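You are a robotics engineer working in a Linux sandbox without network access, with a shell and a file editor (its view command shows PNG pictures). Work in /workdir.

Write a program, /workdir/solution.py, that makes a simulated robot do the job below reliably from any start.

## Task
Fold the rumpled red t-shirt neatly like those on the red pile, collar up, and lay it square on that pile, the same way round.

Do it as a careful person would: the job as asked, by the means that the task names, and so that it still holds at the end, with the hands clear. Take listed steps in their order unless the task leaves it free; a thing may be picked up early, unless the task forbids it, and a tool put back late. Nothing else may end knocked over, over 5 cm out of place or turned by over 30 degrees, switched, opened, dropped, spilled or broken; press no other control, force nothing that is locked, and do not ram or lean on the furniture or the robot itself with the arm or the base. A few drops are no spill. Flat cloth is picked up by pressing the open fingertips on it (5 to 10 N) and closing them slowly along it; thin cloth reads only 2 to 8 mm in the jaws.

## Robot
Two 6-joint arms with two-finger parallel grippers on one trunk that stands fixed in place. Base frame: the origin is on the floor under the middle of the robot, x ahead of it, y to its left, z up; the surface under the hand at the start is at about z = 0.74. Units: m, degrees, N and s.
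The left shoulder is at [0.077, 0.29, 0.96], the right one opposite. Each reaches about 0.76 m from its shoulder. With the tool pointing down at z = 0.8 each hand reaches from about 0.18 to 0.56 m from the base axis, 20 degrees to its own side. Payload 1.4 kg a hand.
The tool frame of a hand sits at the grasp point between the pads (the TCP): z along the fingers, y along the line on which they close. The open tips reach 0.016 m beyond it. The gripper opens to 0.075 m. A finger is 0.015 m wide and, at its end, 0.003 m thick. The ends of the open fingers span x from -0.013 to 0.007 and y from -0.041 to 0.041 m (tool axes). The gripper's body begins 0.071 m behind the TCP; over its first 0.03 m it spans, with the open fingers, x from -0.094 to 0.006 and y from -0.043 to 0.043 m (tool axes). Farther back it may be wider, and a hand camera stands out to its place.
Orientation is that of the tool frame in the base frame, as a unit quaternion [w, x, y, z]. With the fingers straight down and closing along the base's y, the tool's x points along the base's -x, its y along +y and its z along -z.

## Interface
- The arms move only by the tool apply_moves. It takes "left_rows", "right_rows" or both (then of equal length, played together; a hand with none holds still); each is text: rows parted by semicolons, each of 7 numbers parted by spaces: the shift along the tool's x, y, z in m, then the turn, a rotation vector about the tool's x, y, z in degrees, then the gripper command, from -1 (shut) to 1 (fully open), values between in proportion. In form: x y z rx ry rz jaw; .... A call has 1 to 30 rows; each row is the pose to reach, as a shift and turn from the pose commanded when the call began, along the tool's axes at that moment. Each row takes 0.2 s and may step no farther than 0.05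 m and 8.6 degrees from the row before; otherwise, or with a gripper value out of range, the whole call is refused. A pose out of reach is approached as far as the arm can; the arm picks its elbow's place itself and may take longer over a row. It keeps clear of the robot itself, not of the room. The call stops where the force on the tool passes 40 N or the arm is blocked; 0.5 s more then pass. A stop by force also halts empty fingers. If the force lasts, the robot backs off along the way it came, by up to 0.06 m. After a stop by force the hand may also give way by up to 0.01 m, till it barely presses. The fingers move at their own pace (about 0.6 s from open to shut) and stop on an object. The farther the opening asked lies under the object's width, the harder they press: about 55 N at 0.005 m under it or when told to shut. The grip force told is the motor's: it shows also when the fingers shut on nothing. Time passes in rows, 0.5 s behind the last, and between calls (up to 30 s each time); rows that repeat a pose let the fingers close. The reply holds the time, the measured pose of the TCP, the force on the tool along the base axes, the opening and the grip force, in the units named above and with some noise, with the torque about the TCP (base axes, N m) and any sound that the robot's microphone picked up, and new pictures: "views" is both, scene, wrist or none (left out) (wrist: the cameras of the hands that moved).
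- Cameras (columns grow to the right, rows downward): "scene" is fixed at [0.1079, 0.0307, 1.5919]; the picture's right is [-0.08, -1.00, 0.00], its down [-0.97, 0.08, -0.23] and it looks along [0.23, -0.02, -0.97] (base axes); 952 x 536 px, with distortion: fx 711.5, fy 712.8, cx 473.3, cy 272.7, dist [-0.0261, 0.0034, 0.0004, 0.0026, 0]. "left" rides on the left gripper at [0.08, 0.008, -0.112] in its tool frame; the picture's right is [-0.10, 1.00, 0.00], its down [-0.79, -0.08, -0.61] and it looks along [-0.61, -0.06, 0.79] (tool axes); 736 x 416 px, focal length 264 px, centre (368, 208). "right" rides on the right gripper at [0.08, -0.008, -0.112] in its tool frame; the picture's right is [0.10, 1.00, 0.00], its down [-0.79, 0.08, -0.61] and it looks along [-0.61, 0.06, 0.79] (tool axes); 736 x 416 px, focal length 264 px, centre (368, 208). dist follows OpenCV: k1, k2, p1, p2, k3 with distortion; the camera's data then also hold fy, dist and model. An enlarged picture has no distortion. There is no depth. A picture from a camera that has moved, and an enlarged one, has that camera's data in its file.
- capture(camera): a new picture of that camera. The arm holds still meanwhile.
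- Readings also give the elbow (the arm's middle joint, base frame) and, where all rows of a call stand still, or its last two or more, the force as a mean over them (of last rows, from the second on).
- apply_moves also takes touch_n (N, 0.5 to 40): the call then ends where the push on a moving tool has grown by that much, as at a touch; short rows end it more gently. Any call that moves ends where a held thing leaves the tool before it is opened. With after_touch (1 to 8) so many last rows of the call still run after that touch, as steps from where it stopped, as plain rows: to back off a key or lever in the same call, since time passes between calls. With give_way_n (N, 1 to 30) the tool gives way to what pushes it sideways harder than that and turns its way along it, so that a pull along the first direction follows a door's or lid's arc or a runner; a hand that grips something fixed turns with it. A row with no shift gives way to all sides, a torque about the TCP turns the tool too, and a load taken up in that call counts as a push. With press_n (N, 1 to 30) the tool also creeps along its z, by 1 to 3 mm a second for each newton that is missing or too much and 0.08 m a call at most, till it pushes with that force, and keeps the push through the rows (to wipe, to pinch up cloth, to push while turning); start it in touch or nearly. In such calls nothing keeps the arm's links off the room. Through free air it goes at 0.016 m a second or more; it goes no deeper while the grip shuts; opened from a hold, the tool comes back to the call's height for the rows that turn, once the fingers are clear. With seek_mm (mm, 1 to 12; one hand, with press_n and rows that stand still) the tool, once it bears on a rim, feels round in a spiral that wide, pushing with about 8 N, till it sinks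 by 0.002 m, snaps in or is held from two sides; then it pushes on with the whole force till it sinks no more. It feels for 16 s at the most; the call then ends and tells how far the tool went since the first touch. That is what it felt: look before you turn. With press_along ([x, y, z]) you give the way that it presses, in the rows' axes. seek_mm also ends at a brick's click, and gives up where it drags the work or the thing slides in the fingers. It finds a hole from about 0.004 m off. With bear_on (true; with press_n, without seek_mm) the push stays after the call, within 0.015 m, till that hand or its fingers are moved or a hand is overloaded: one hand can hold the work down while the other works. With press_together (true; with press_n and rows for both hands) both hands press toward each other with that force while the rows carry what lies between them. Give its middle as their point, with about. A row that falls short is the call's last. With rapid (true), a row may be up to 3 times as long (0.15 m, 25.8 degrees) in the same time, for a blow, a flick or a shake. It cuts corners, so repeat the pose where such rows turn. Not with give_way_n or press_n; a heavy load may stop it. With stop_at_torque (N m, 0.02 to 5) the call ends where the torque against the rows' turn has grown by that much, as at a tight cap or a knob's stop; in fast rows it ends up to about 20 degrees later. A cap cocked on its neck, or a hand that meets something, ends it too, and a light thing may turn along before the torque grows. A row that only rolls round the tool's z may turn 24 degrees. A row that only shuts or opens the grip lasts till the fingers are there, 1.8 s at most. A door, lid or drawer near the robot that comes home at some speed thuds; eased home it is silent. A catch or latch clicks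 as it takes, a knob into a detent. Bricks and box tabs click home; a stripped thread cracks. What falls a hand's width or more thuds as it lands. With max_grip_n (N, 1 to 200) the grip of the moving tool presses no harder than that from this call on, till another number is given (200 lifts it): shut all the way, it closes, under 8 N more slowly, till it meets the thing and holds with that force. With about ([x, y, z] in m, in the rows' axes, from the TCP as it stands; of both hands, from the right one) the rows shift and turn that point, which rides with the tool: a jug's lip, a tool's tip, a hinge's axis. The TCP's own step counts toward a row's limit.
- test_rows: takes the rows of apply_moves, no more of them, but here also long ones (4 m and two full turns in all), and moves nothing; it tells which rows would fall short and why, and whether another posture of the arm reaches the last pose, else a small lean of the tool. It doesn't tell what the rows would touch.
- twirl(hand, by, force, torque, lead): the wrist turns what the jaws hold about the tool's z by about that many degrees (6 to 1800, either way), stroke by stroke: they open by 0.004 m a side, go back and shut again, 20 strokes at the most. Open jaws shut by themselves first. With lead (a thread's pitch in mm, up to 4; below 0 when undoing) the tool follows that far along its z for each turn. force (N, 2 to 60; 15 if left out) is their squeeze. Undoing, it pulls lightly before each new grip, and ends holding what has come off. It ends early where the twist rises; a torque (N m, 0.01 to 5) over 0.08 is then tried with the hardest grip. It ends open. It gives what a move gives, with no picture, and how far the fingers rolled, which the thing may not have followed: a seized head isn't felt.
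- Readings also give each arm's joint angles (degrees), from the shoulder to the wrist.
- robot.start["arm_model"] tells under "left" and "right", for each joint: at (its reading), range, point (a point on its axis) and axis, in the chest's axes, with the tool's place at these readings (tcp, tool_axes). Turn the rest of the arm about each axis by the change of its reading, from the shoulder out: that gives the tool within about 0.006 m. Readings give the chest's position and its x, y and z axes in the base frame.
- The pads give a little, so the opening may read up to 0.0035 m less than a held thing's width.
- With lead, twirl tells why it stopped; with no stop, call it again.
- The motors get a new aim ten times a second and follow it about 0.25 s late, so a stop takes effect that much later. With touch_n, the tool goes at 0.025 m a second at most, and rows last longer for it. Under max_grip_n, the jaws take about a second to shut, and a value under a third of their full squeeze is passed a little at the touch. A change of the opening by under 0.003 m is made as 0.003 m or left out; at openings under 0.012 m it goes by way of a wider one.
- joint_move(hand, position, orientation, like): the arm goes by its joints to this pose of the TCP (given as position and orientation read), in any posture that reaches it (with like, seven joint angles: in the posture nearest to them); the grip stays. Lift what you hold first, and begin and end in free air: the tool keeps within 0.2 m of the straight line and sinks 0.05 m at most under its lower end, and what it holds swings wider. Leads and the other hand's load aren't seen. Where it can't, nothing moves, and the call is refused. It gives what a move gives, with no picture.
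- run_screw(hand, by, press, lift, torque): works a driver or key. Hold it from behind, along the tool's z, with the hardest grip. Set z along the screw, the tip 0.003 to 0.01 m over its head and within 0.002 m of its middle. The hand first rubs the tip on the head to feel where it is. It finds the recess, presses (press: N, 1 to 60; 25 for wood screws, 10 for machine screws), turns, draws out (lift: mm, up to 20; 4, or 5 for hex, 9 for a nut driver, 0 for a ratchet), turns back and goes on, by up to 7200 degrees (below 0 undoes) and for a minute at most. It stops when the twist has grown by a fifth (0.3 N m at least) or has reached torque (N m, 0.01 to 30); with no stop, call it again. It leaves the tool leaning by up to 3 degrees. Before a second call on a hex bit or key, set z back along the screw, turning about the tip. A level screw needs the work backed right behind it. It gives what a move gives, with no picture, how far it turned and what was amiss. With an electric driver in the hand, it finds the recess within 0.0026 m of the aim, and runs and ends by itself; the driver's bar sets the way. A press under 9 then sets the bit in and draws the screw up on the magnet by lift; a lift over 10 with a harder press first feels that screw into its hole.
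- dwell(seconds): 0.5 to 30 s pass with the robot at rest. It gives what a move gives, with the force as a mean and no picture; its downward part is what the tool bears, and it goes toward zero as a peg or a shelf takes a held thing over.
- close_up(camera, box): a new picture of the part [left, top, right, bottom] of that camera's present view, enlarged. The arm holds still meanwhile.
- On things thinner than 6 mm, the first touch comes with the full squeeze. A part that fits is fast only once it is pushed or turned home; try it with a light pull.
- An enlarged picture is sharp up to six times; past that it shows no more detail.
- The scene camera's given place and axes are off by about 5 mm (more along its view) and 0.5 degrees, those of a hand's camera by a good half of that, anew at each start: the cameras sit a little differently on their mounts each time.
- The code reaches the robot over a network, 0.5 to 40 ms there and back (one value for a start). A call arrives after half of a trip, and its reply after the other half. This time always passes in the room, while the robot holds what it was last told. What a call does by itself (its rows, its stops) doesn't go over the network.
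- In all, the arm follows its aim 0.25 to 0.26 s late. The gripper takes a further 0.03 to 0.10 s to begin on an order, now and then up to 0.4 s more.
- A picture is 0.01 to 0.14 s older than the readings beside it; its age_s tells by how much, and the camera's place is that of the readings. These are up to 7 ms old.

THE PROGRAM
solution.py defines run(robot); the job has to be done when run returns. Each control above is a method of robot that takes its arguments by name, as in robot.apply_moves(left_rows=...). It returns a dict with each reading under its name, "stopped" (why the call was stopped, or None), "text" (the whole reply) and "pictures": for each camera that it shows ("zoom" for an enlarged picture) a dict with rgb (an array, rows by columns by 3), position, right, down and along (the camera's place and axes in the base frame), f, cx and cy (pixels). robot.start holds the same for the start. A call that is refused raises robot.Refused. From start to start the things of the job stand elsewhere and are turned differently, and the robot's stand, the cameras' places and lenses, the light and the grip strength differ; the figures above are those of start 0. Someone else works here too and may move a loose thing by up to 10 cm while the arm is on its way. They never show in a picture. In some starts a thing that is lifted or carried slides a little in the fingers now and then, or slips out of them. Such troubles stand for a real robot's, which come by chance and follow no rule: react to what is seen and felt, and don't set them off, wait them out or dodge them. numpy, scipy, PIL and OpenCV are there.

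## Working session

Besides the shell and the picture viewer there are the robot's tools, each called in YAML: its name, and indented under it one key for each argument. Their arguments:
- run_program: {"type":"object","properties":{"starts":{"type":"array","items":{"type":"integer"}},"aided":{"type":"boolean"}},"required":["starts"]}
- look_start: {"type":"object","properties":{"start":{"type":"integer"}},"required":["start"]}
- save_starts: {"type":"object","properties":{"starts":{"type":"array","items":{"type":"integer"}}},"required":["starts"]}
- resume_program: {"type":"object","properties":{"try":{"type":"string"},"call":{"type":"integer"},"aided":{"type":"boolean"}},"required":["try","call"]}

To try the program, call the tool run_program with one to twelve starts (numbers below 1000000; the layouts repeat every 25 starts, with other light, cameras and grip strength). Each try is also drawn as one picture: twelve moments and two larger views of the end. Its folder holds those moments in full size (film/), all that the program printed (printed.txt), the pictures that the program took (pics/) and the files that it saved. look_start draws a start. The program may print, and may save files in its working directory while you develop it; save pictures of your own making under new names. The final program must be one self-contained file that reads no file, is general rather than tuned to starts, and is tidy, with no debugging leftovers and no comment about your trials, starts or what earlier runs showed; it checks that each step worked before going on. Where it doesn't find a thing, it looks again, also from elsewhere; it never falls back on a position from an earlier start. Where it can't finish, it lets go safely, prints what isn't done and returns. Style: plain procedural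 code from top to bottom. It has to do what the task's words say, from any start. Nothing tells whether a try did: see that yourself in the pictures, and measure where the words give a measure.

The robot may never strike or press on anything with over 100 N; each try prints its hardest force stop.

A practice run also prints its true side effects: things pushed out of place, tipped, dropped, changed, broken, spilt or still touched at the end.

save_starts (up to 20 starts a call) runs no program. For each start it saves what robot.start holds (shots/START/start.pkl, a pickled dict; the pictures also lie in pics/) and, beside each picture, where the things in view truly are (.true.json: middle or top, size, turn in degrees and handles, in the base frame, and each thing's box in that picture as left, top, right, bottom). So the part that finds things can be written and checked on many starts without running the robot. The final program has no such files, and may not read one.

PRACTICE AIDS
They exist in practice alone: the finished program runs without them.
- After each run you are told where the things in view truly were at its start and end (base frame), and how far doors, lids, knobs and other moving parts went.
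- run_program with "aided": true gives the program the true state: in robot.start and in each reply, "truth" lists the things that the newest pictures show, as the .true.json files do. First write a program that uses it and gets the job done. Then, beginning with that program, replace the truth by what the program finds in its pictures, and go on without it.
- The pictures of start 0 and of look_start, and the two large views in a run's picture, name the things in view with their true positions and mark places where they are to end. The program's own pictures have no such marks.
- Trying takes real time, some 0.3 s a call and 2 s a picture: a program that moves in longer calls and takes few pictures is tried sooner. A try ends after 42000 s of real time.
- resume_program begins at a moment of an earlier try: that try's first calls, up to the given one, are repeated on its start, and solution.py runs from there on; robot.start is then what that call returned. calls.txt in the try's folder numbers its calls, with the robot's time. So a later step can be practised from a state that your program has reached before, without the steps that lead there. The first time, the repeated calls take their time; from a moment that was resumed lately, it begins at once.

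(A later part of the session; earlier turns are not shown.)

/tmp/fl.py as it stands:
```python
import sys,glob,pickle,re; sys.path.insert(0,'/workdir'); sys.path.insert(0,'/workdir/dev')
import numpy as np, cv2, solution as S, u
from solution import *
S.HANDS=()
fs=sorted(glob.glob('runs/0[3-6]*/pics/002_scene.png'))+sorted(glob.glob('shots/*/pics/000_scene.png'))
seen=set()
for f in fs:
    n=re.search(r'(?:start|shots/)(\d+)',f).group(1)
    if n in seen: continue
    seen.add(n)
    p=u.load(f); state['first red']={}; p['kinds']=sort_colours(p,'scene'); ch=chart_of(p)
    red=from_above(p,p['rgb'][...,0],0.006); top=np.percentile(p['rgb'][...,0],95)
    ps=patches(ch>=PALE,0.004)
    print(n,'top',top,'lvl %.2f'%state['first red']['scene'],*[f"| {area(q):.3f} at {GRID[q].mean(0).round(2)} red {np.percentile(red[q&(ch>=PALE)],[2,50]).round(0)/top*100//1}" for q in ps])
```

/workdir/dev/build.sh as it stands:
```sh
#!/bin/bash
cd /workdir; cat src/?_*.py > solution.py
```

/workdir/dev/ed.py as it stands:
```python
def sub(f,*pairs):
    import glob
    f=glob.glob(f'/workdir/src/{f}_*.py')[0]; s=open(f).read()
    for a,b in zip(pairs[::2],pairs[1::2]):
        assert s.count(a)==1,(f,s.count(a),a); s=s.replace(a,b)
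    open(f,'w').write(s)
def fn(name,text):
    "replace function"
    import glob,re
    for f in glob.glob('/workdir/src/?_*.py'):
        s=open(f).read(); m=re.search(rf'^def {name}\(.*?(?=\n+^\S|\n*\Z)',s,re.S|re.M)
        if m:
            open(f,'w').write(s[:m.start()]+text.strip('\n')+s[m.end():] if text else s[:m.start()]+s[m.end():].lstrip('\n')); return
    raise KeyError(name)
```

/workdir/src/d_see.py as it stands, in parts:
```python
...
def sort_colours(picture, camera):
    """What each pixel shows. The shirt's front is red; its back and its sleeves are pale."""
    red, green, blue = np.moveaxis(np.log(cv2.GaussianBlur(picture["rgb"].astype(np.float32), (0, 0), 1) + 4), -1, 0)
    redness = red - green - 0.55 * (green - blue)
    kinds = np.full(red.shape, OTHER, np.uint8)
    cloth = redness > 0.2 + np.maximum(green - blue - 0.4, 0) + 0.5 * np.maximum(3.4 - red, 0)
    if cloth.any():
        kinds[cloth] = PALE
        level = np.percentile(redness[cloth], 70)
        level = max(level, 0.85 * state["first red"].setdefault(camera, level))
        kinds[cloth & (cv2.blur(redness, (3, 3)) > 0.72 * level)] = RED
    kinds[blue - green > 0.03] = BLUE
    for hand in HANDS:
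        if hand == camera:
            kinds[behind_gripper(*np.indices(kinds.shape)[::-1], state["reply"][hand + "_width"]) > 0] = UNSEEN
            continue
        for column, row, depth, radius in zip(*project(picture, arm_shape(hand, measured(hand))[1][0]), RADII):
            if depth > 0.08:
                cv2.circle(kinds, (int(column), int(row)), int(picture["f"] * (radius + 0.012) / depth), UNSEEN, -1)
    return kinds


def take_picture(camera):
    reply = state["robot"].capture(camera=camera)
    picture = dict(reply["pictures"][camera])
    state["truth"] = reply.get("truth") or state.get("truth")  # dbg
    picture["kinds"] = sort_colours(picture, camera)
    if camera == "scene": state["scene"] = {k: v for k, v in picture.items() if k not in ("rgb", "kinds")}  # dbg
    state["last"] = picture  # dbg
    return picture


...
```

```bash
cd /workdir; python3 - <<'E'
import sys; sys.path.insert(0,'dev')
from ed import *
sub('d','''    if cloth.any():
''','''    if camera == "scene":
        cloth &= red > np.percentile(red, 95) - 1.75
    if cloth.any():
''','''its back and its sleeves are pale."""''','''its back and its sleeves are pale. Deep shade has no colour."""''')
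E
dev/build.sh; python3 /tmp/fl.py | dev/f 200 > /tmp/fl2.txt; grep 6008 /tmp/fl2.txt; diff <(sed -E 's/red \[[^]]*\]//g' /tmp/fl.txt) <(sed -E 's/red \[[^]]*\]//g' /tmp/fl2.txt) | head -30
grep -E "SIDES|HEM|CUFFS|SHAKE|DRAW|DOUBLE|ONTO|TAKE|OPEN|!! [^a]" runs/063_start6214/log.txt | dev/f 170; echo; grep -E "SIDES|HEM|CUFFS|SHAKE|DRAW|DOUBLE|ONTO|TAKE|OPEN|!! [^a]|plan" runs/063_start6209/log.txt | dev/f 170
```

```text
6008 top 222.0 lvl .74 | .031 at [.4 -.21] red [45 73]
1c1
< 3009 top 214.0 lvl .77 | .041 at [.68 .01]  | .033 at [.5 .25] 
---
> 3009 top 214.0 lvl .77 | .040 at [.68 .01]  | .033 at [.5 .25] 
3c3
< 3019 top 248.0 lvl .84 | .040 at [.66 .03]  | .033 at [.49 .24] 
---
> 3019 top 248.0 lvl .84 | .039 at [.66 .03]  | .033 at [.49 .24] 
6,9c6,9
< 3711 top 248.0 lvl .67 | .039 at [.43 -.36]  | .031 at [.39 -.04] 
< 4109 top 255.0 lvl .76 | .040 at [.66 .03]  | .032 at [.49 .27] 
< 4114 top 238.0 lvl .73 | .040 at [.67 .02]  | .033 at [.47 .28] 
< 4119 top 230.0 lvl .64 | .042 at [.68 .02]  | .034 at [.5 .24] 
---
> 3711 top 248.0 lvl .68 | .039 at [.43 -.36]  | .031 at [.39 -.04] 
> 4109 top 255.0 lvl .77 | .040 at [.66 .03]  | .032 at [.49 .27] 
> 4114 top 238.0 lvl .73 | .039 at [.68 .02]  | .033 at [.47 .28] 
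> 4119 top 230.0 lvl .64 | .041 at [.68 .02]  | .034 at [.5 .24] 
13c13
< 5014 top 254.0 lvl .68 | .041 at [.67 .01]  | .031 at [.46 .27] 
---
> 5014 top 254.0 lvl .68 | .040 at [.67 .01]  | .031 at [.46 .27] 
18c18
< 5209 top 190.0 lvl .79 | .040 at [.66 .02]  | .033 at [.48 .27] 
---
> 5209 top 190.0 lvl .79 | .040 at [.67 .02]  | .033 at [.48 .27] 
20c20
< 6008 top 222.0 lvl .71 | .039 at [.36 .4]  | .031 at [.4 -.21]  | .011 at [.58 .52] 
---
> 6008 top 222.0 lvl .74 | .031 at [.4 -.21] 
[5|3.4] OPEN HEAP -174.66558196724336 [.391 .209] [.441 .025] .07466374532479492
[289|39.1] CUFFS {'left': ([.55  .429]) 'right': ([.467 .043])} .8622247811852575 [1 1]
[452|65.5] HEM {'left': ([.26  .489]) 'right': ([.258 .209])} .009103058865100084
[684|94.5] SIDES [.431 .291 -10.258] {'left': ([.574 .19]) 'right': ([.205 .252])} 5.607880698590768 20.10903805404253
[908|130.6] DOUBLE BACK [.472 .211 17.058]
[1215|166.4] SHAKE {'left': ([.639 .212]) 'right': ([.389 .062])} right False .060939999999999994
[1340|194.3] SHAKE {'left': ([.223 .536]) 'right': ([.219 .197])} left False .042524
[1453|218.2] SHAKE {'left': ([.29  .513]) 'right': ([.242 .2])} right False .043676
[1626|243.1] SHAKE {'left': ([.282 .175]) 'right': ([.548 .127])} left False .083816
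[1797|271.0] SHAKE {'left': ([.645 .246]) 'right': ([.302 .151])} left False .091736
[2030|307.7] SHAKE {'left': ([.389 .466]) 'right': ([.305 .192])} right False .095868
[2282|338.6] SHAKE {'left': ([.241 .187]) 'right': ([.49  .139])} right True .113172
[2404|364.8] HEM {'left': ([.6  .457]) 'right': ([.556 .179])} 64.02429571054623
[2404|364.8] SHAKE {'left': ([.275 .301]) 'right': ([.401 .214])} left False .0853
[2531|392.0] SHAKE {'left': ([.359 .413]) 'right': ([.544 .135])} right False .060308
[2683|421.2] SHAKE {'left': ([.281 .205]) 'right': ([.549 .107])} left False .09575199999999999
[2763|438.9] !! tight left [.642 .479 1.162 3.131 89.205 5.582 .] -.004
[2779|441.9] !! tight left [.642 .479 1.162 1.508 89.416 8.786 .] -.003
[2850|455.1] SHAKE {'left': ([.285 .193]) 'right': ([.536 .149])} right True .12631599999999998
[3022|482.4] HEM {'left': ([.591 .431]) 'right': ([.546 .165])} 24.494409025131507
[3022|482.4] CUFFS {'left': ([.345 .495]) 'right': ([.292 .152])} .002342782086420434 [1 1]
[3175|507.9] HEM {'left': ([.679 .229]) 'right': ([.467 .047])} 1.8098870470103539
[3361|539.2] SIDES [.442 .339 168.541] {'right': ([.279 .28]) 'left': ([.642 .223])} 9.40461374541857 94.81419692525026
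[3366|544.2] !! tight right [.294 .312 .79 -55.414 -13.046 36.888 .038] -.006
[3374|546.1] !! tight right [.294 .312 .766 -55.414 -13.046 36.888 .038] -.006
[3380|546.9] !! tight right [.287 .313 .766 -55.414 -13.096 36.906 .038] -.007
[3385|547.6] !! tight right [.28 .315 .766 -55.414 -13.146 36.924 .038] -.009
[3392|548.3] !! tight right [.294 .311 .84 -52.642 -13.256 35.86 .038] -.002
[3418|555.6] SIDES [.442 .338 168.803] {'right': ([.279 .28]) 'left': ([.642 .224])} 9.349131001663967 94.35736948330505
[3423|560.6] !! tight right [.291 .304 .79 -55.151 -15.28 35.364 .038] -.003
[3424|562.5] !! tight right [.291 .304 .759 -55.151 -14.388 37.699 .038] -.005
[3427|563.2] !! tight right [.284 .305 .766 -55.151 -15.33 35.383 .038] -.005
[3433|563.9] !! tight right [.277 .307 .766 -55.151 -15.381 35.401 .038] -.006
[3440|564.8] !! tight right [.29 .304 .84 -53.347 -15.654 34.916 .038] -.002
[3448|569.4] HEM {'left': ([.679 .432]) 'right': ([.64 .18])} 274.42732846145793
[3448|569.4] CUFFS {'left': ([.37  .517]) 'right': ([.336 .175])} .003943067486801901 [1 1]
[3638|596.9] HEM {'left': ([.667 .232]) 'right': ([.468 .02])} 1.8385090952588157
[3776|625.1] SIDES [.422 .259 138.932] {'left': ([.248 .299]) 'right': ([.513 .071])} 3.144230246433273 33.60752226125339
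[3776|625.1] SIDES [.422 .259 138.932] {'right': ([.248 .299]) 'left': ([.513 .071])} 18.5979623926015 269.8890782142014
[3892|646.3] !! tight right [.267 .172 .772 -59.815 5.894 25.056 .] -.006
[3947|655.9] DOUBLE BACK [.453 .166 26.815]
[4067|679.0] CUFFS {'left': ([.524 .293]) 'right': ([.496 .166])} 4.545525580295567 [0 0]
[4279|705.8] SHAKE {'left': ([.508 .306]) 'right': ([.426 .119])} right False .042932
[4426|733.9] SHAKE {'left': ([.291 .279]) 'right': ([.524 .142])} left False .06433599999999999
[4527|760.0] HEM {'left': ([.366 .494]) 'right': ([.283 .23])} 1.7439319879591546
[4634|786.3] SIDES [.432 .257 -11.516] {'left': ([.547 .155]) 'right': ([.21  .227])} 4.6068237999613215 20.104240594783747
[4634|786.3] SIDES [.432 .257 -11.516] {'right': ([.547 .155]) 'left': ([.21  .227])} 10.730337103788557 44.42382473452294
[4774|824.5] ONTO PILE [.436 .193 17.39] [.655 .032 45.073]

[4|3.4] OPEN HEAP -179.1338995518616 [.433 .194] [.469 .007] .06155478806662659
[178|25.2] plan [.424 .12 22.019] -> [.39 .36 -75] side 1 cost 6.3
[275|43.7] CUFFS {'left': ([.557 .408]) 'right': ([.454 .031])} .04446515829291304 [1 1]
[275|43.7] plan [.505 .22 -15.327] -> [.54 .32 .] side -1 cost 5.9
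[425|71.1] HEM {'left': ([.251 .443]) 'right': ([.254 .169])} .4014999520331968
[425|71.1] plan [.253 .306 .619] -> [.24 .3 -7.5] side 1 cost 10.0
[604|105.4] plan [.413 .214 -93.932] -> [.45 .16 -75] side -1 cost 28.7
[604|105.4] SIDES [.444 .281 -7.201] {'left': ([.6  .201]) 'right': ([.227 .227])} 3.6834755192549853 28.682908230870325
[771|134.8] DOUBLE BACK [.456 .228 13.136]
[771|134.8] plan [.42 .219 13.136] -> [.345 .26 -22.5] side 1 cost .5
[970|158.8] CUFFS {'left': ([.536 .264]) 'right': ([.488 .131])} 1.4032138328700599 [0 0]
[970|158.8] plan [.512 .198 -20.043] -> [.57 .18 -22.5] side -1 cost 10.5
[1191|193.1] CUFFS {'left': ([.523 .306]) 'right': ([.446 .114])} .16767239586418875 [1 1]
[1191|193.1] plan [.484 .21 -21.972] -> [.54 .32 .] side -1 cost 5.9
[1338|222.3] HEM {'left': ([.236 .449]) 'right': ([.27  .173])} .06780010769783006
[1338|222.3] plan [.253 .311 6.963] -> [.24 .3 -7.5] side 1 cost 10.0
[1489|253.2] plan [.406 .194 -97.743] -> [.45 .16 -75] side -1 cost 28.7
[1489|253.2] SIDES [.453 .27 -8.673] {'left': ([.588 .17]) 'right': ([.224 .219])} 3.5017123789258884 28.71391953386576
[1710|296.9] ONTO PILE [.42 .207 14.621] [.652 .026 46.778]
```

```bash
cd /workdir; wc -l src/*; ls dev; cat dev/build.sh; grep -c "# dbg" solution.py
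```

```text
  124 src/a_head.py
  128 src/b_arm.py
  174 src/c_move.py
  179 src/d_see.py
  190 src/e_find.py
  240 src/f_plan.py
  440 src/g_steps.py
 1475 total
__pycache__
build.sh
cal.py
cv.py
dry.py
ed.py
edge.py
edge2.py
exp_head.py
f
fin.py
hv.py
jv.py
jz.py
l.sh
land.py
last.py
last.sh
lib.py
lv.py
mis.py
mock.py
mocks.sh
motion.py
pick.py
pin.py
sf.py
sheet.py
st.py
steps.sh
sv.py
tilt.py
tilt2.py
touch.py
u.py
x.sh
xs.py
xv.py
xx.sh
z.py
#!/bin/bash
cd /workdir; cat src/?_*.py > solution.py
57
```

```bash
cd /workdir; cat src/a_head* src/b_arm* src/c_move*
```

```text
"""Folds the rumpled t-shirt like those on the pile and lays it on that pile.

The shirt is opened and smoothed by hanging it from both hands and drawing it onto the table: by its
cuffs, then by its hem. Hung from one fold line and laid down to and fro, it becomes a strip with
both sides turned under. Lifted across its middle, the strip doubles, and so it is laid on the pile.
Every step is chosen from a fresh look at the shirt, so a step that fails is made good.
"""
import cv2
import numpy as np
from scipy.spatial import cKDTree
from scipy.spatial.transform import Rotation

# The robot. A pose is: fingertip x, y, z, yaw, lean toward x, lean toward y, opening.
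HANDS = ("left", "right")
SIDE = {"left": 1, "right": -1}
BASE = {"left": np.array([0.06, 0.3, 0.96]), "right": np.array([0.06, -0.3, 0.96])}
JOINT_LOW = np.array([-148, -88, 20, -88, 2, -118])
JOINT_HIGH = np.array([173, 118, 175, 88, 178, 118])
RADII = np.array([0.015, 0.035, 0.06, 0.025, 0.04, 0.04, 0.05, 0.045, 0.055, 0.065, 0.05])
TIP = 0.017
FINGER_EDGE = 0.0003
EMPTY_JAWS = 0.0012
HEM_LAYERS = 0.0021
TWO_LAYERS = 0.0028
THREE_LAYERS = 0.0042
PARKS = {"left": (0.2, 0.56), "right": (0.14, -0.58)}
TURNS = np.arange(-3, 4) * 0.75
LEANS = np.array([(x, y) for x in range(-80, 81, 10) for y in range(-80, 81, 10) if np.hypot(x, y) < 87], float)
LEVEL_LEANS = np.array([(along, across) for along in range(-35, 41, 5) for across in (-1, 0, 1)], float)

# The table and the shirts. Places on a shirt are reckoned from the hull of its printed boat.
TABLE = 0.74
TABLE_SIZE = np.array([0.55, 0.9])
PILE_TO_TABLE_MIDDLE = (0.06, 0.3)
PILE_HEIGHT = 0.042
FOLDED_SIZE = np.array([0.222, 0.182])
HALF_BODY = 0.157
STRIP_WIDTH = 0.164
SIDE_FOLD = 0.076
LAST_FOLD = -0.037
MOST_MISS = 0.025
MOST_STICKING_OUT = 0.015
MOST_CREASE = 0.06
HULL_TO_MIDDLE = 0.08
PRINT_AREA = 0.0036
MOST_ROUNDS = 36

# Ways to lay down cloth that hangs from both hands, reckoned from where the hands end: (toward the
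# cloth, to the left). A path's places are: toward the cloth, height, and how much higher one hand is.
BY_CORNERS = {"span": 0.37, "path": [(0.325, 0.4, 0.04), (0.28, 0.32, 0.04), (0.1, 0.125, 0.02), (0, 0.03, -0.02)],
              "covers": [(-0.03, 0.2), (-0.01, -0.18), (0.1, -0.18), (0.22, 0.19), (0.22, -0.1), (0.35, 0)]}
BY_CUFFS = {"span": 0.42, "path": [(0.33, 0.36, 0), (0.31, 0.29, 0), (0.08, 0.09, 0), (0, 0.02, 0)],
            "covers": [(q, k * t) for q, t in ((-0.06, 0.05), (-0.04, 0.21), (0.05, 0.22), (0.17, 0.16), (0.3, 0.15)) for k in (1, -1)]}
BY_HEM = {"span": 0.29, "path": [(0.435, 0.44, 0), (0.415, 0.395, 0), (0.21, 0.21, 0), (0.06, 0.06, 0), (0, 0.014, 0)],
          "covers": [(q, k * t) for q, t in ((0, 0.14), (0.12, 0.16), (0.25, 0.2), (0.35, 0.18), (0.4, 0.06)) for k in (1, -1)]}
BY_RIM = dict(BY_CUFFS, span=0.44, path=[(0.35, 0.43, 0), (0.33, 0.32, 0), (0.08, 0.09, 0), (0, 0.02, 0)])
BY_FOLD = {"span": 0.11, "path": [(0.21, 0.3, 0), (0.205, 0.19, 0), (0.03, 0.05, 0), (0, 0.02, 0)],
           "covers": [(q, t) for q in (-0.04, 0.09, 0.22) for t in (-0.13, 0.13)]}
TO_AND_FRO = {"span": 0.38, "path": [(-0.03, 0.335, 0), (-0.025, 0.293, 0), (0.116, 0.153, 0), (0.21, 0.141, 0),
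                                     (0.146, 0.136, 0), (0.035, 0.045, 0), (0, 0.018, 0)],
              "covers": [(q, t) for q in (-0.025, 0.17) for t in np.linspace(-0.22, 0.22, 9)]}
ONTO_PILE = [(0.115, 0.275), (0.112, 0.228), (0.03, 0.168), (-0.052, 0.088), (-0.086, 0.054)]

# Charts are views from straight above, in which each cell holds what is seen there.
CELL = 0.002
GRID = np.stack(np.meshgrid(np.arange(0.1, 0.95, CELL), np.arange(-0.8, 0.8, CELL), indexing="ij"), -1)
UNSEEN, OTHER, BLUE, PALE, RED = range(5)

state = {}
import os, re, time, pickle  # dbg
np.set_printoptions(precision=3, suppress=True, linewidth=200)  # dbg
T0 = time.time()  # dbg
def dbg(*a): print(f"[{time.time()-T0:.0f}|{state['reply'].get('time_s')}]", *a, file=open("log.txt", "a"))  # dbg
def which(): return int(re.search(r"start(\d+)", os.getcwd()).group(1))  # dbg
def V(name): return {**dict(redo=0, once=0, strip=0), **VARIANTS.get(int(os.environ.get("VAR", which() // 100 % 10)), {})}[name]  # dbg
VARIANTS = {7: dict(redo=1), 1: dict(once=1), 2: dict(strip=1, once=1)}  # dbg
def keep(name, **k): state["kept"] = state.get("kept", 0) + 1; pickle.dump(dict(k, state={a: b for a, b in state.items() if a not in ("robot", "last", "steps")}), open(f"k{state['kept']:02d}_{name}.pkl", "wb"))  # dbg


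# ---------------------------------------------------------------- plane geometry

def unit(v):
    v = np.asarray(v, float)
    return v / (length(v)[..., None] + 1e-12)


def length(v):
    return np.sqrt(np.einsum("...i,...i", v, v))


def way(angle):
    return np.stack([np.cos(np.radians(angle)), np.sin(np.radians(angle))], -1)


def heading(v):
    return np.degrees(np.arctan2(v[..., 1], v[..., 0]))


def wrap(angle, period=360):
    return (angle + period / 2) % period - period / 2


def into(frame, points):
    """Points as (ahead, to the left) in a frame, which is (x, y, heading)."""
    return (points - frame[:2]) @ way([frame[2], frame[2] + 90]).T


def out_of(frame, points):
    return frame[:2] + np.asarray(points) @ way([frame[2], frame[2] + 90])


def ahead_of(frame, by):
    return np.r_[out_of(frame, [by, 0]), frame[2]]


def inside(frame, size, points):
    """How far the points lie inside the rectangle of that size around the frame."""
    margins = size / 2 - np.abs(into(frame, points))
    return np.minimum(margins[..., 0], margins[..., 1])


def bearing(hand, point):
    return heading(point[..., :2] - BASE[hand][:2])


# ---------------------------------------------------------------- the arms' postures

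def tool_axes(poses):
    angles = np.radians(np.atleast_2d(poses)[:, 3:6])
    zero = np.zeros(len(angles))
    lean = Rotation.from_rotvec(np.c_[angles[:, 2], -angles[:, 1], zero])
    yaw = Rotation.from_rotvec(np.c_[zero, zero, angles[:, 0]])
    return lean.as_matrix() @ yaw.as_matrix() * [-1, 1, -1]


def measured(hand):
    reply = state["reply"]
    axes = Rotation.from_quat(np.roll(reply[hand + "_orientation"], -1)).as_matrix()
    lean = unit(axes[:2, 2]) * np.degrees(np.arccos(np.clip(-axes[2, 2], -1, 1)))
    pose = np.r_[reply[hand + "_position"] + TIP * axes[:, 2], 0, lean, reply[hand + "_width"]]
    yaw = -heading((tool_axes(pose)[0].T @ axes)[:, 0])
    pose[3] = bearing(hand, pose) + wrap(yaw - bearing(hand, pose))
    return pose


def arm_shape(hand, poses):
    """The room left in the joints, as a length, and the centres of balls that cover hand and arm."""
    poses = np.atleast_2d(poses)
    axes, tip, up = tool_axes(poses), poses[:, :3], np.array([0, 0, 1.0])
    wrist = tip - axes @ [0.044, 0, 0.1665 + TIP]
    out = unit((wrist - BASE[hand]) * [1, 1, 0])
    across = np.cross(up, out)
    pitch = np.arctan2((axes[:, :, 2] * out).sum(1), axes[:, 2, 2]) % (2 * np.pi)
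    link = out * np.sin(pitch)[:, None] + up * np.cos(pitch)[:, None]
    motor = np.cross(link, across)
    shoulder, knuckle = BASE[hand] + 0.02 * out, wrist - 0.0738 * link
    span = length(knuckle - shoulder)
    bend = np.arccos(np.clip((span**2 - 0.264**2 - 0.2522**2) / (2 * 0.264 * 0.2522), -1, 1))
    swing = np.arctan2(((knuckle - shoulder) * out).sum(1), knuckle[:, 2] - shoulder[:, 2])
    swing -= np.arctan2(0.2522 * np.sin(bend), 0.264 + 0.2522 * np.cos(bend))
    elbow = shoulder + 0.264 * (out * np.sin(swing)[:, None] + up * np.cos(swing)[:, None])
    roll = np.arctan2(-(axes[:, :, 1] * motor).sum(1), -(axes[:, :, 0] * motor).sum(1))
    joints = np.degrees(np.c_[-SIDE[hand] * np.arctan2(out[:, 1], out[:, 0]), swing, bend + 0.24,
                              pitch - swing - bend - 0.24, np.arccos((axes[:, :, 2] * across).sum(1)), roll])
    slack = np.minimum(np.minimum(joints - JOINT_LOW, JOINT_HIGH - joints).min(1) / 500, 0.512 - span)
    balls = [tip + axes @ p for p in ([0, 0, -0.015], [-0.02, 0, -0.06], [-0.044, 0, -0.105], [0.08, 0, -0.133])]
    balls += [wrist, wrist + 0.062 * motor] + [knuckle + k * (elbow - knuckle) for k in (0, 0.33, 0.66, 1)]
    return slack, np.stack(balls + [(elbow + shoulder) / 2], 1)


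def from_wall(points):
    """How far points lie before the wall behind the table. Till the table is found, the arms stay near."""
    if "table" not in state:
        return 0.62 - points[..., 0]
    return TABLE_SIZE[0] / 2 - (points[..., :2] - state["table"][:2]) @ way(state["table"][2])


def clearance(hand, poses):
    """How far each pose is from a joint's end, the wall, the table, the pile and the robot's own body."""
    slack, balls = arm_shape(hand, poses)
    wall = from_wall(balls) - RADII - 0.015
    trunk = length(np.maximum(np.abs(balls) - [0.163, 0.42, 0.85], 0)) - RADII
    table = balls[:, 2:, 2] - TABLE - RADII[2:] * 0.8
    if "pile" in state:
        beside = np.maximum(-inside(state["pile"], FOLDED_SIZE, balls[:, 2:, :2] - state["offset"]), 0)
        table = np.minimum(table, np.hypot(beside, balls[:, 2:, 2] - TABLE - PILE_HEIGHT) - RADII[2:])
    posts = balls[:, :6, None] - list(BASE.values())
    posts[..., 2] = np.maximum(posts[..., 2] - 0.2, 0)
    posts = length(posts).min(2) - RADII[:6] - 0.055
    return np.minimum(slack, np.concatenate([wall, trunk, table, posts], 1).min(1))


def arms_apart(left, right):
    """The gaps between two arms, given as their balls. Elbows get more room, as they lag when the hands rise."""
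    radii = RADII + 0.02 * (np.arange(len(RADII)) > 7)
    return (length(left[..., :, None, :] - right[..., None, :, :]) - radii - radii[:, None]).min((-2, -1))


def leaned(hand, poses, room=0.004):
    """The poses, each with the least further lean that makes it reachable."""
    further = np.arange(-60, 96, 5.0)
    tries = np.repeat(poses[:, None], len(further), 1)
    tries[..., 4:6] += further[:, None] * way(bearing(hand, poses))[:, None]
    found = clearance(hand, tries.reshape(-1, 7)).reshape(len(poses), -1)
    return tries[np.arange(len(poses)), np.argmax(np.minimum(found, room) - np.abs(further) * 2e-5, 1)]


def postures(hand, wish, level, before, give):
    """Poses at the wished fingertip place, with their costs. Level ones set both fingertips down within 2 mm.

    However a hand leans, its jaws are to close across the wished yaw, give or take so many degrees.
    """
    usual = bearing(hand, wish) if before is None else before[hand][3]
    wish = np.r_[wish[:3], usual + wrap(wish[3] - usual), wish[4:]]
    yaws = wish[3] + give * TURNS
    leans = np.tile(LEANS, (len(yaws), 1, 1))
    if level:
        leans = np.array([out_of([0, 0, yaw], LEVEL_LEANS * [1, 0.11 / wish[6]]) for yaw in yaws])
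    poses = np.tile(wish, (*leans.shape[:2], 1))
    poses[..., 3], poses[..., 4:6] = yaws[:, None], leans
    poses = poses.reshape(-1, 7)
    cost = length((poses - wish)[:, 3:6] / [give, 35, 35]) ** 2
    if level:
        cost += 1.5 * np.tile(np.abs(LEVEL_LEANS[:, 1]), len(yaws))
    askew = poses[:, 3] - heading(poses[:, 4:6])
    roll = wrap(heading(way(askew) * np.c_[np.cos(np.radians(length(poses[:, 4:6]))), np.ones(len(poses))]) - askew)
    poses[:, 3] += roll
    cost += (roll / 40) ** 2 + np.maximum(0.015 - clearance(hand, poses), 0) * 1500
    cost += np.maximum(np.abs(poses[:, 3] - bearing(hand, wish)) - 120, 0)
    if before is not None:
        cost += length((poses - before[hand])[:, 4:6] / 70) ** 2
    best = np.argsort(cost)[:70]
    return poses[best], cost[best]


def stance(wishes, level=False, before=None, give=20):
    """Reachable poses for one hand or both, as like the wished ones as may be, and how awkward they are."""
    poses, costs = zip(*[postures(hand, wishes[hand], level, before, give) if hand in wishes else (state[hand][None], np.zeros(1))
                         for hand in HANDS])
    gap = arms_apart(arm_shape("left", poses[0])[1][:, None], arm_shape("right", poses[1])[1])
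    cost = costs[0][:, None] + costs[1] + np.maximum(0.015 - gap, 0) * 1500
    best = np.unravel_index(np.argmin(cost), cost.shape)
    return {hand: choices[k] for hand, choices, k in zip(HANDS, poses, best) if hand in wishes}, cost[best]


def stances(all_wishes, give=20):
    """The legs of a move through these wishes, with postures that follow smoothly on one another."""
    legs = [present()]
    for wishes in all_wishes:
        legs.append(dict(stance(wishes, before=legs[-1], give=give)[0], step=0.04))
    return legs[1:]


# ---------------------------------------------------------------- moving

def play(paths, rapid=False):
    """Sends the hands along their paths, a pose a row. Tells whether they got to the end."""
    for hand, path in paths.items():  # dbg
        if clearance(hand, path).min() < 0: dbg("!! tight", hand, path[clearance(hand, path).argmin()], clearance(hand, path).min().round(3))  # dbg
    if least_gap(paths) < 0.003: dbg("!! arms", least_gap(paths).round(3))  # dbg
    for first in range(0, len(next(iter(paths.values()))), 30):
        rows = {}
        for hand, path in paths.items():
            part = np.vstack([state[hand], path[first:first + 30]])
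            axes = tool_axes(part)
            tcp = part[:, :3] - TIP * axes[:, :, 2]
            turn = np.degrees(Rotation.from_matrix(axes[0].T @ axes).as_rotvec())
            numbers = np.c_[(tcp - tcp[0]) @ axes[0], turn, np.clip(part[:, 6] / 0.0375 - 1, -1, 1)]
            rows[hand + "_rows"] = ";".join(" ".join(f"{v:.5f}" for v in row) for row in numbers[1:])
        try:
            reply = state["reply"] = state["robot"].apply_moves(rapid=rapid, **rows)
        except state["robot"].Refused as refusal:
            print("A move was refused:", refusal)
            return False
        cut_short = reply["stopped"] or "out of reach" in reply["text"] or "now the measured one" in reply["text"]
        for hand, path in paths.items():
            end = path[first:first + 30][-1]
            state[hand] = np.r_[measured(hand)[:6], state[hand][6]] if cut_short else end
        dbg("   ", *[f"|{h[0]} {measured(h)[:3]} {measured(h)[3:6].round()} e={((measured(h) - state[h])[:3] * 1000).round()} F={reply[h + '_contact_force']} w={reply[h + '_width']}" for h in paths], [l for l in reply["text"].split("\n") if l and not l.startswith(("time_s", "left_", "right_", "chest", "left joints", "right joints"))] or "")  # dbg
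        if cut_short:
            return False
    return True


def route(legs):
    """Cuts legs into rows. A leg maps hands to their next poses, and may give the "step" of a row."""
    paths = {hand: [state[hand]] for hand in HANDS if any(hand in leg for leg in legs)}
    limits = []
    for leg in legs:
        step = leg.get("step", 0.044)
        turn = 7.5 * max(step / 0.044, 1)
        ways = {hand: leg.get(hand, path[-1]) - path[-1] for hand, path in paths.items()}
        count = int(max(max(length(w[:3]) / step, length(w[3:6]) / turn) for w in ways.values()) + 0.99) or 1
        limits += [1.1 * turn] * count
        for hand, path in paths.items():
            path.extend(leaned(hand, path[-1] + np.outer(np.arange(1, count + 1) / count, ways[hand])))
    turns = [Rotation.from_matrix(tool_axes(path)) for path in paths.values()]
    parts = (np.degrees(np.max([(t[:-1].inv() * t[1:]).magnitude() for t in turns], 0)) // limits + 1).astype(int)
    times = np.concatenate([k + np.arange(1, n + 1) / n for k, n in enumerate(parts)])
    return {hand: np.stack([np.interp(times, np.arange(len(path)), column) for column in np.transpose(path)], 1)
            for hand, path in paths.items()}


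def least_gap(paths):
    return arms_apart(*[arm_shape(hand, paths.get(hand, state[hand]))[1] for hand in HANDS]).min()


def move(*legs):
    return play(route(legs))


def pose_at(point, height, yaw, opening=0.0, lean=(0, 0)):
    """A pose over a place on the charts, which lie a little off from where the hands reckon they are."""
    if inside(state["pile"], FOLDED_SIZE, point) > -0.02 and height > 0:
        height = max(height, PILE_HEIGHT + 0.012)
    point = point - max(0.035 - from_wall(point), 0) * way(state["table"][2])
    return np.r_[point + state["offset"], TABLE + height, yaw, lean, opening]


def raised(poses, by, opening=None):
    return {hand: np.r_[p[:2], p[2] + by, p[3:6], p[6] if opening is None else opening] for hand, p in poses.items()}


def present(hands=HANDS):
    return {hand: state[hand] for hand in hands}


def travel(goals, first=()):
    """Swings empty hands round their shoulders to the goals, clear above all that lies on the table."""
    legs = [{} for _ in range(4)]
    for hand, goal in goals.items():
        ends = np.array([first[-1].get(hand, state[hand]) if first else state[hand], goal])
        radii, angles = length(ends[:, :2] - BASE[hand][:2]), bearing(hand, ends)
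        far = length(ends[1, :2] - ends[0, :2]) > 0.06
        for leg, share, least in zip(legs, (0, 0.33, 0.67, 1), (0.1, 0.15, 0.15, 0.1)):
            blend = np.array([1 - share, share])
            leg[hand] = blend @ ends
            leg[hand][:3] = *(BASE[hand][:2] + blend @ radii * way(blend @ angles)), max(leg[hand][2], TABLE + least * far)
    found = []
    for order in ([HANDS], [["left"], ["right"]], [["right"], ["left"]])[:2 * len(goals) - 1]:
        swing = [dict({h: leg[h] for h in hands if h in leg}, step=0.075) for hands in order for leg in legs]
        found.append(route([*first, *swing, goals]))
        if least_gap(found[-1]) > 0.003:
            break
    return play(max(found, key=lambda paths: round(least_gap(paths), 3)), rapid=True)


def unwind(hand, goal):
    """Brings an arm that is caught in a wrong posture to the goal by its joints."""
    robot, axes = state["robot"], tool_axes(goal)[0]
    try:
        state["reply"] = robot.joint_move(hand=hand, position=(goal[:3] - TIP * axes[:, 2]).tolist(), like=list(robot.start[hand + "_joint angles"]),
                                          orientation=np.roll(Rotation.from_matrix(axes).as_quat(), 1).tolist())
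        dbg("!! unwound", hand, measured(hand), goal, state["reply"]["text"])  # dbg
        state[hand] = np.r_[(measured(hand) if state["reply"]["stopped"] else goal)[:6], state[hand][6]]
    except robot.Refused as refusal:
        print("A move was refused:", refusal)


def park(first=()):
    """Takes both arms out of the scene camera's view of the table."""
    goals = {}
    for hand in HANDS:
        place = np.array(PARKS[hand])
        if length(state[hand][:2] - place) > 0.02:
            roll = np.clip(state[hand][3] - bearing(hand, place), -70, 70)
            goals[hand] = np.r_[place, TABLE + 0.22, bearing(hand, place) + roll, 0, 0, 0.035]
    if goals and not travel(goals, first):
        for hand, goal in goals.items():
            if not travel({hand: goal}):
                unwind(hand, goal)
    for hand in goals:
        if length((measured(hand) - state[hand])[:6] / [1, 1, 1, 300, 300, 300]) > 0.02:
            dbg("!! resync", hand, measured(hand) - state[hand])  # dbg
            state[hand] = np.r_[measured(hand)[:6], state[hand][6]]


def let_go():
    """Opens the fingers a little where they are, draws them out of the cloth and parks the arms."""
    shut = present([hand for hand in HANDS if state[hand][6] == 0])
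    legs = [raised(shut, by, 0.028) for by in (0.003, 0.006, 0.055) if shut]
    for hand in shut:
        legs[-1][hand][:2] -= 0.04 * tool_axes(shut[hand])[0, :2, 2]
    park(legs)


def holds(hand):
    return state[hand][6] == 0 and EMPTY_JAWS < state["reply"][hand + "_width"] < 0.02


def pinch(goals, force):
    """Presses the open fingertips on the cloth at the goals and shuts them along it. Gives the heights of the touches."""
    lags = {hand: (measured(hand) - state[hand])[2] for hand in goals}
    lags = {hand: lag - np.clip(lag, -0.002, 0.002) for hand, lag in lags.items()}
    close = {hand: goal + np.eye(7)[2] * (0.002 + FINGER_EDGE * length(goal[4:6])) for hand, goal in goals.items()}
    if not move(raised(goals, 0.026), dict(close, step=0.0075)):
        return {}
    for _ in range(9):
        pushes = {h: state["reply"][h + "_contact_force"][2] + 1500 * ((measured(h) - state[h])[2] - lags[h]) for h in goals}
        deeper = {h: state[h] - np.eye(7)[2] * np.clip((force - pushes[h]) / 2500, 0.002, 0.005) for h in goals if pushes[h] < force}
        if not deeper or not move(deeper):
            break
    heights = {hand: measured(hand)[2] - TABLE for hand in goals}
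    shut = raised(present(goals), -0.001, 0)
    for pose in shut.values():
        pose[:2] -= 0.002 * way(pose[3])
    move(shut, shut, raised(shut, 0.002))
    if any(state["reply"][hand + "_width"] > 0.009 for hand in goals):
        move(raised(present(goals), 0, 0))
    return heights


def between(left, right):
    """The true way from the right fingertips to the left ones, given the hands' poses."""
    return (left - right)[:3] - state["bias"]["left"] + state["bias"]["right"]


def tauten(most):
    """Draws the hands apart till the cloth between them holds them back, and gives their distance."""
    while True:
        across, span = between(state["left"], state["right"]), length(between(*map(measured, HANDS)))
        apart = {hand: state[hand] + np.r_[SIDE[hand] * 0.01 * unit(across), 0, 0, 0, 0] for hand in HANDS}
        apart = {hand: pose for hand, pose in apart.items() if from_wall(pose[:2] - state["offset"]) > 0.03}
        if length(across) - span > 0.009 or length(across) > most or not apart or not move(apart):
            return span
```

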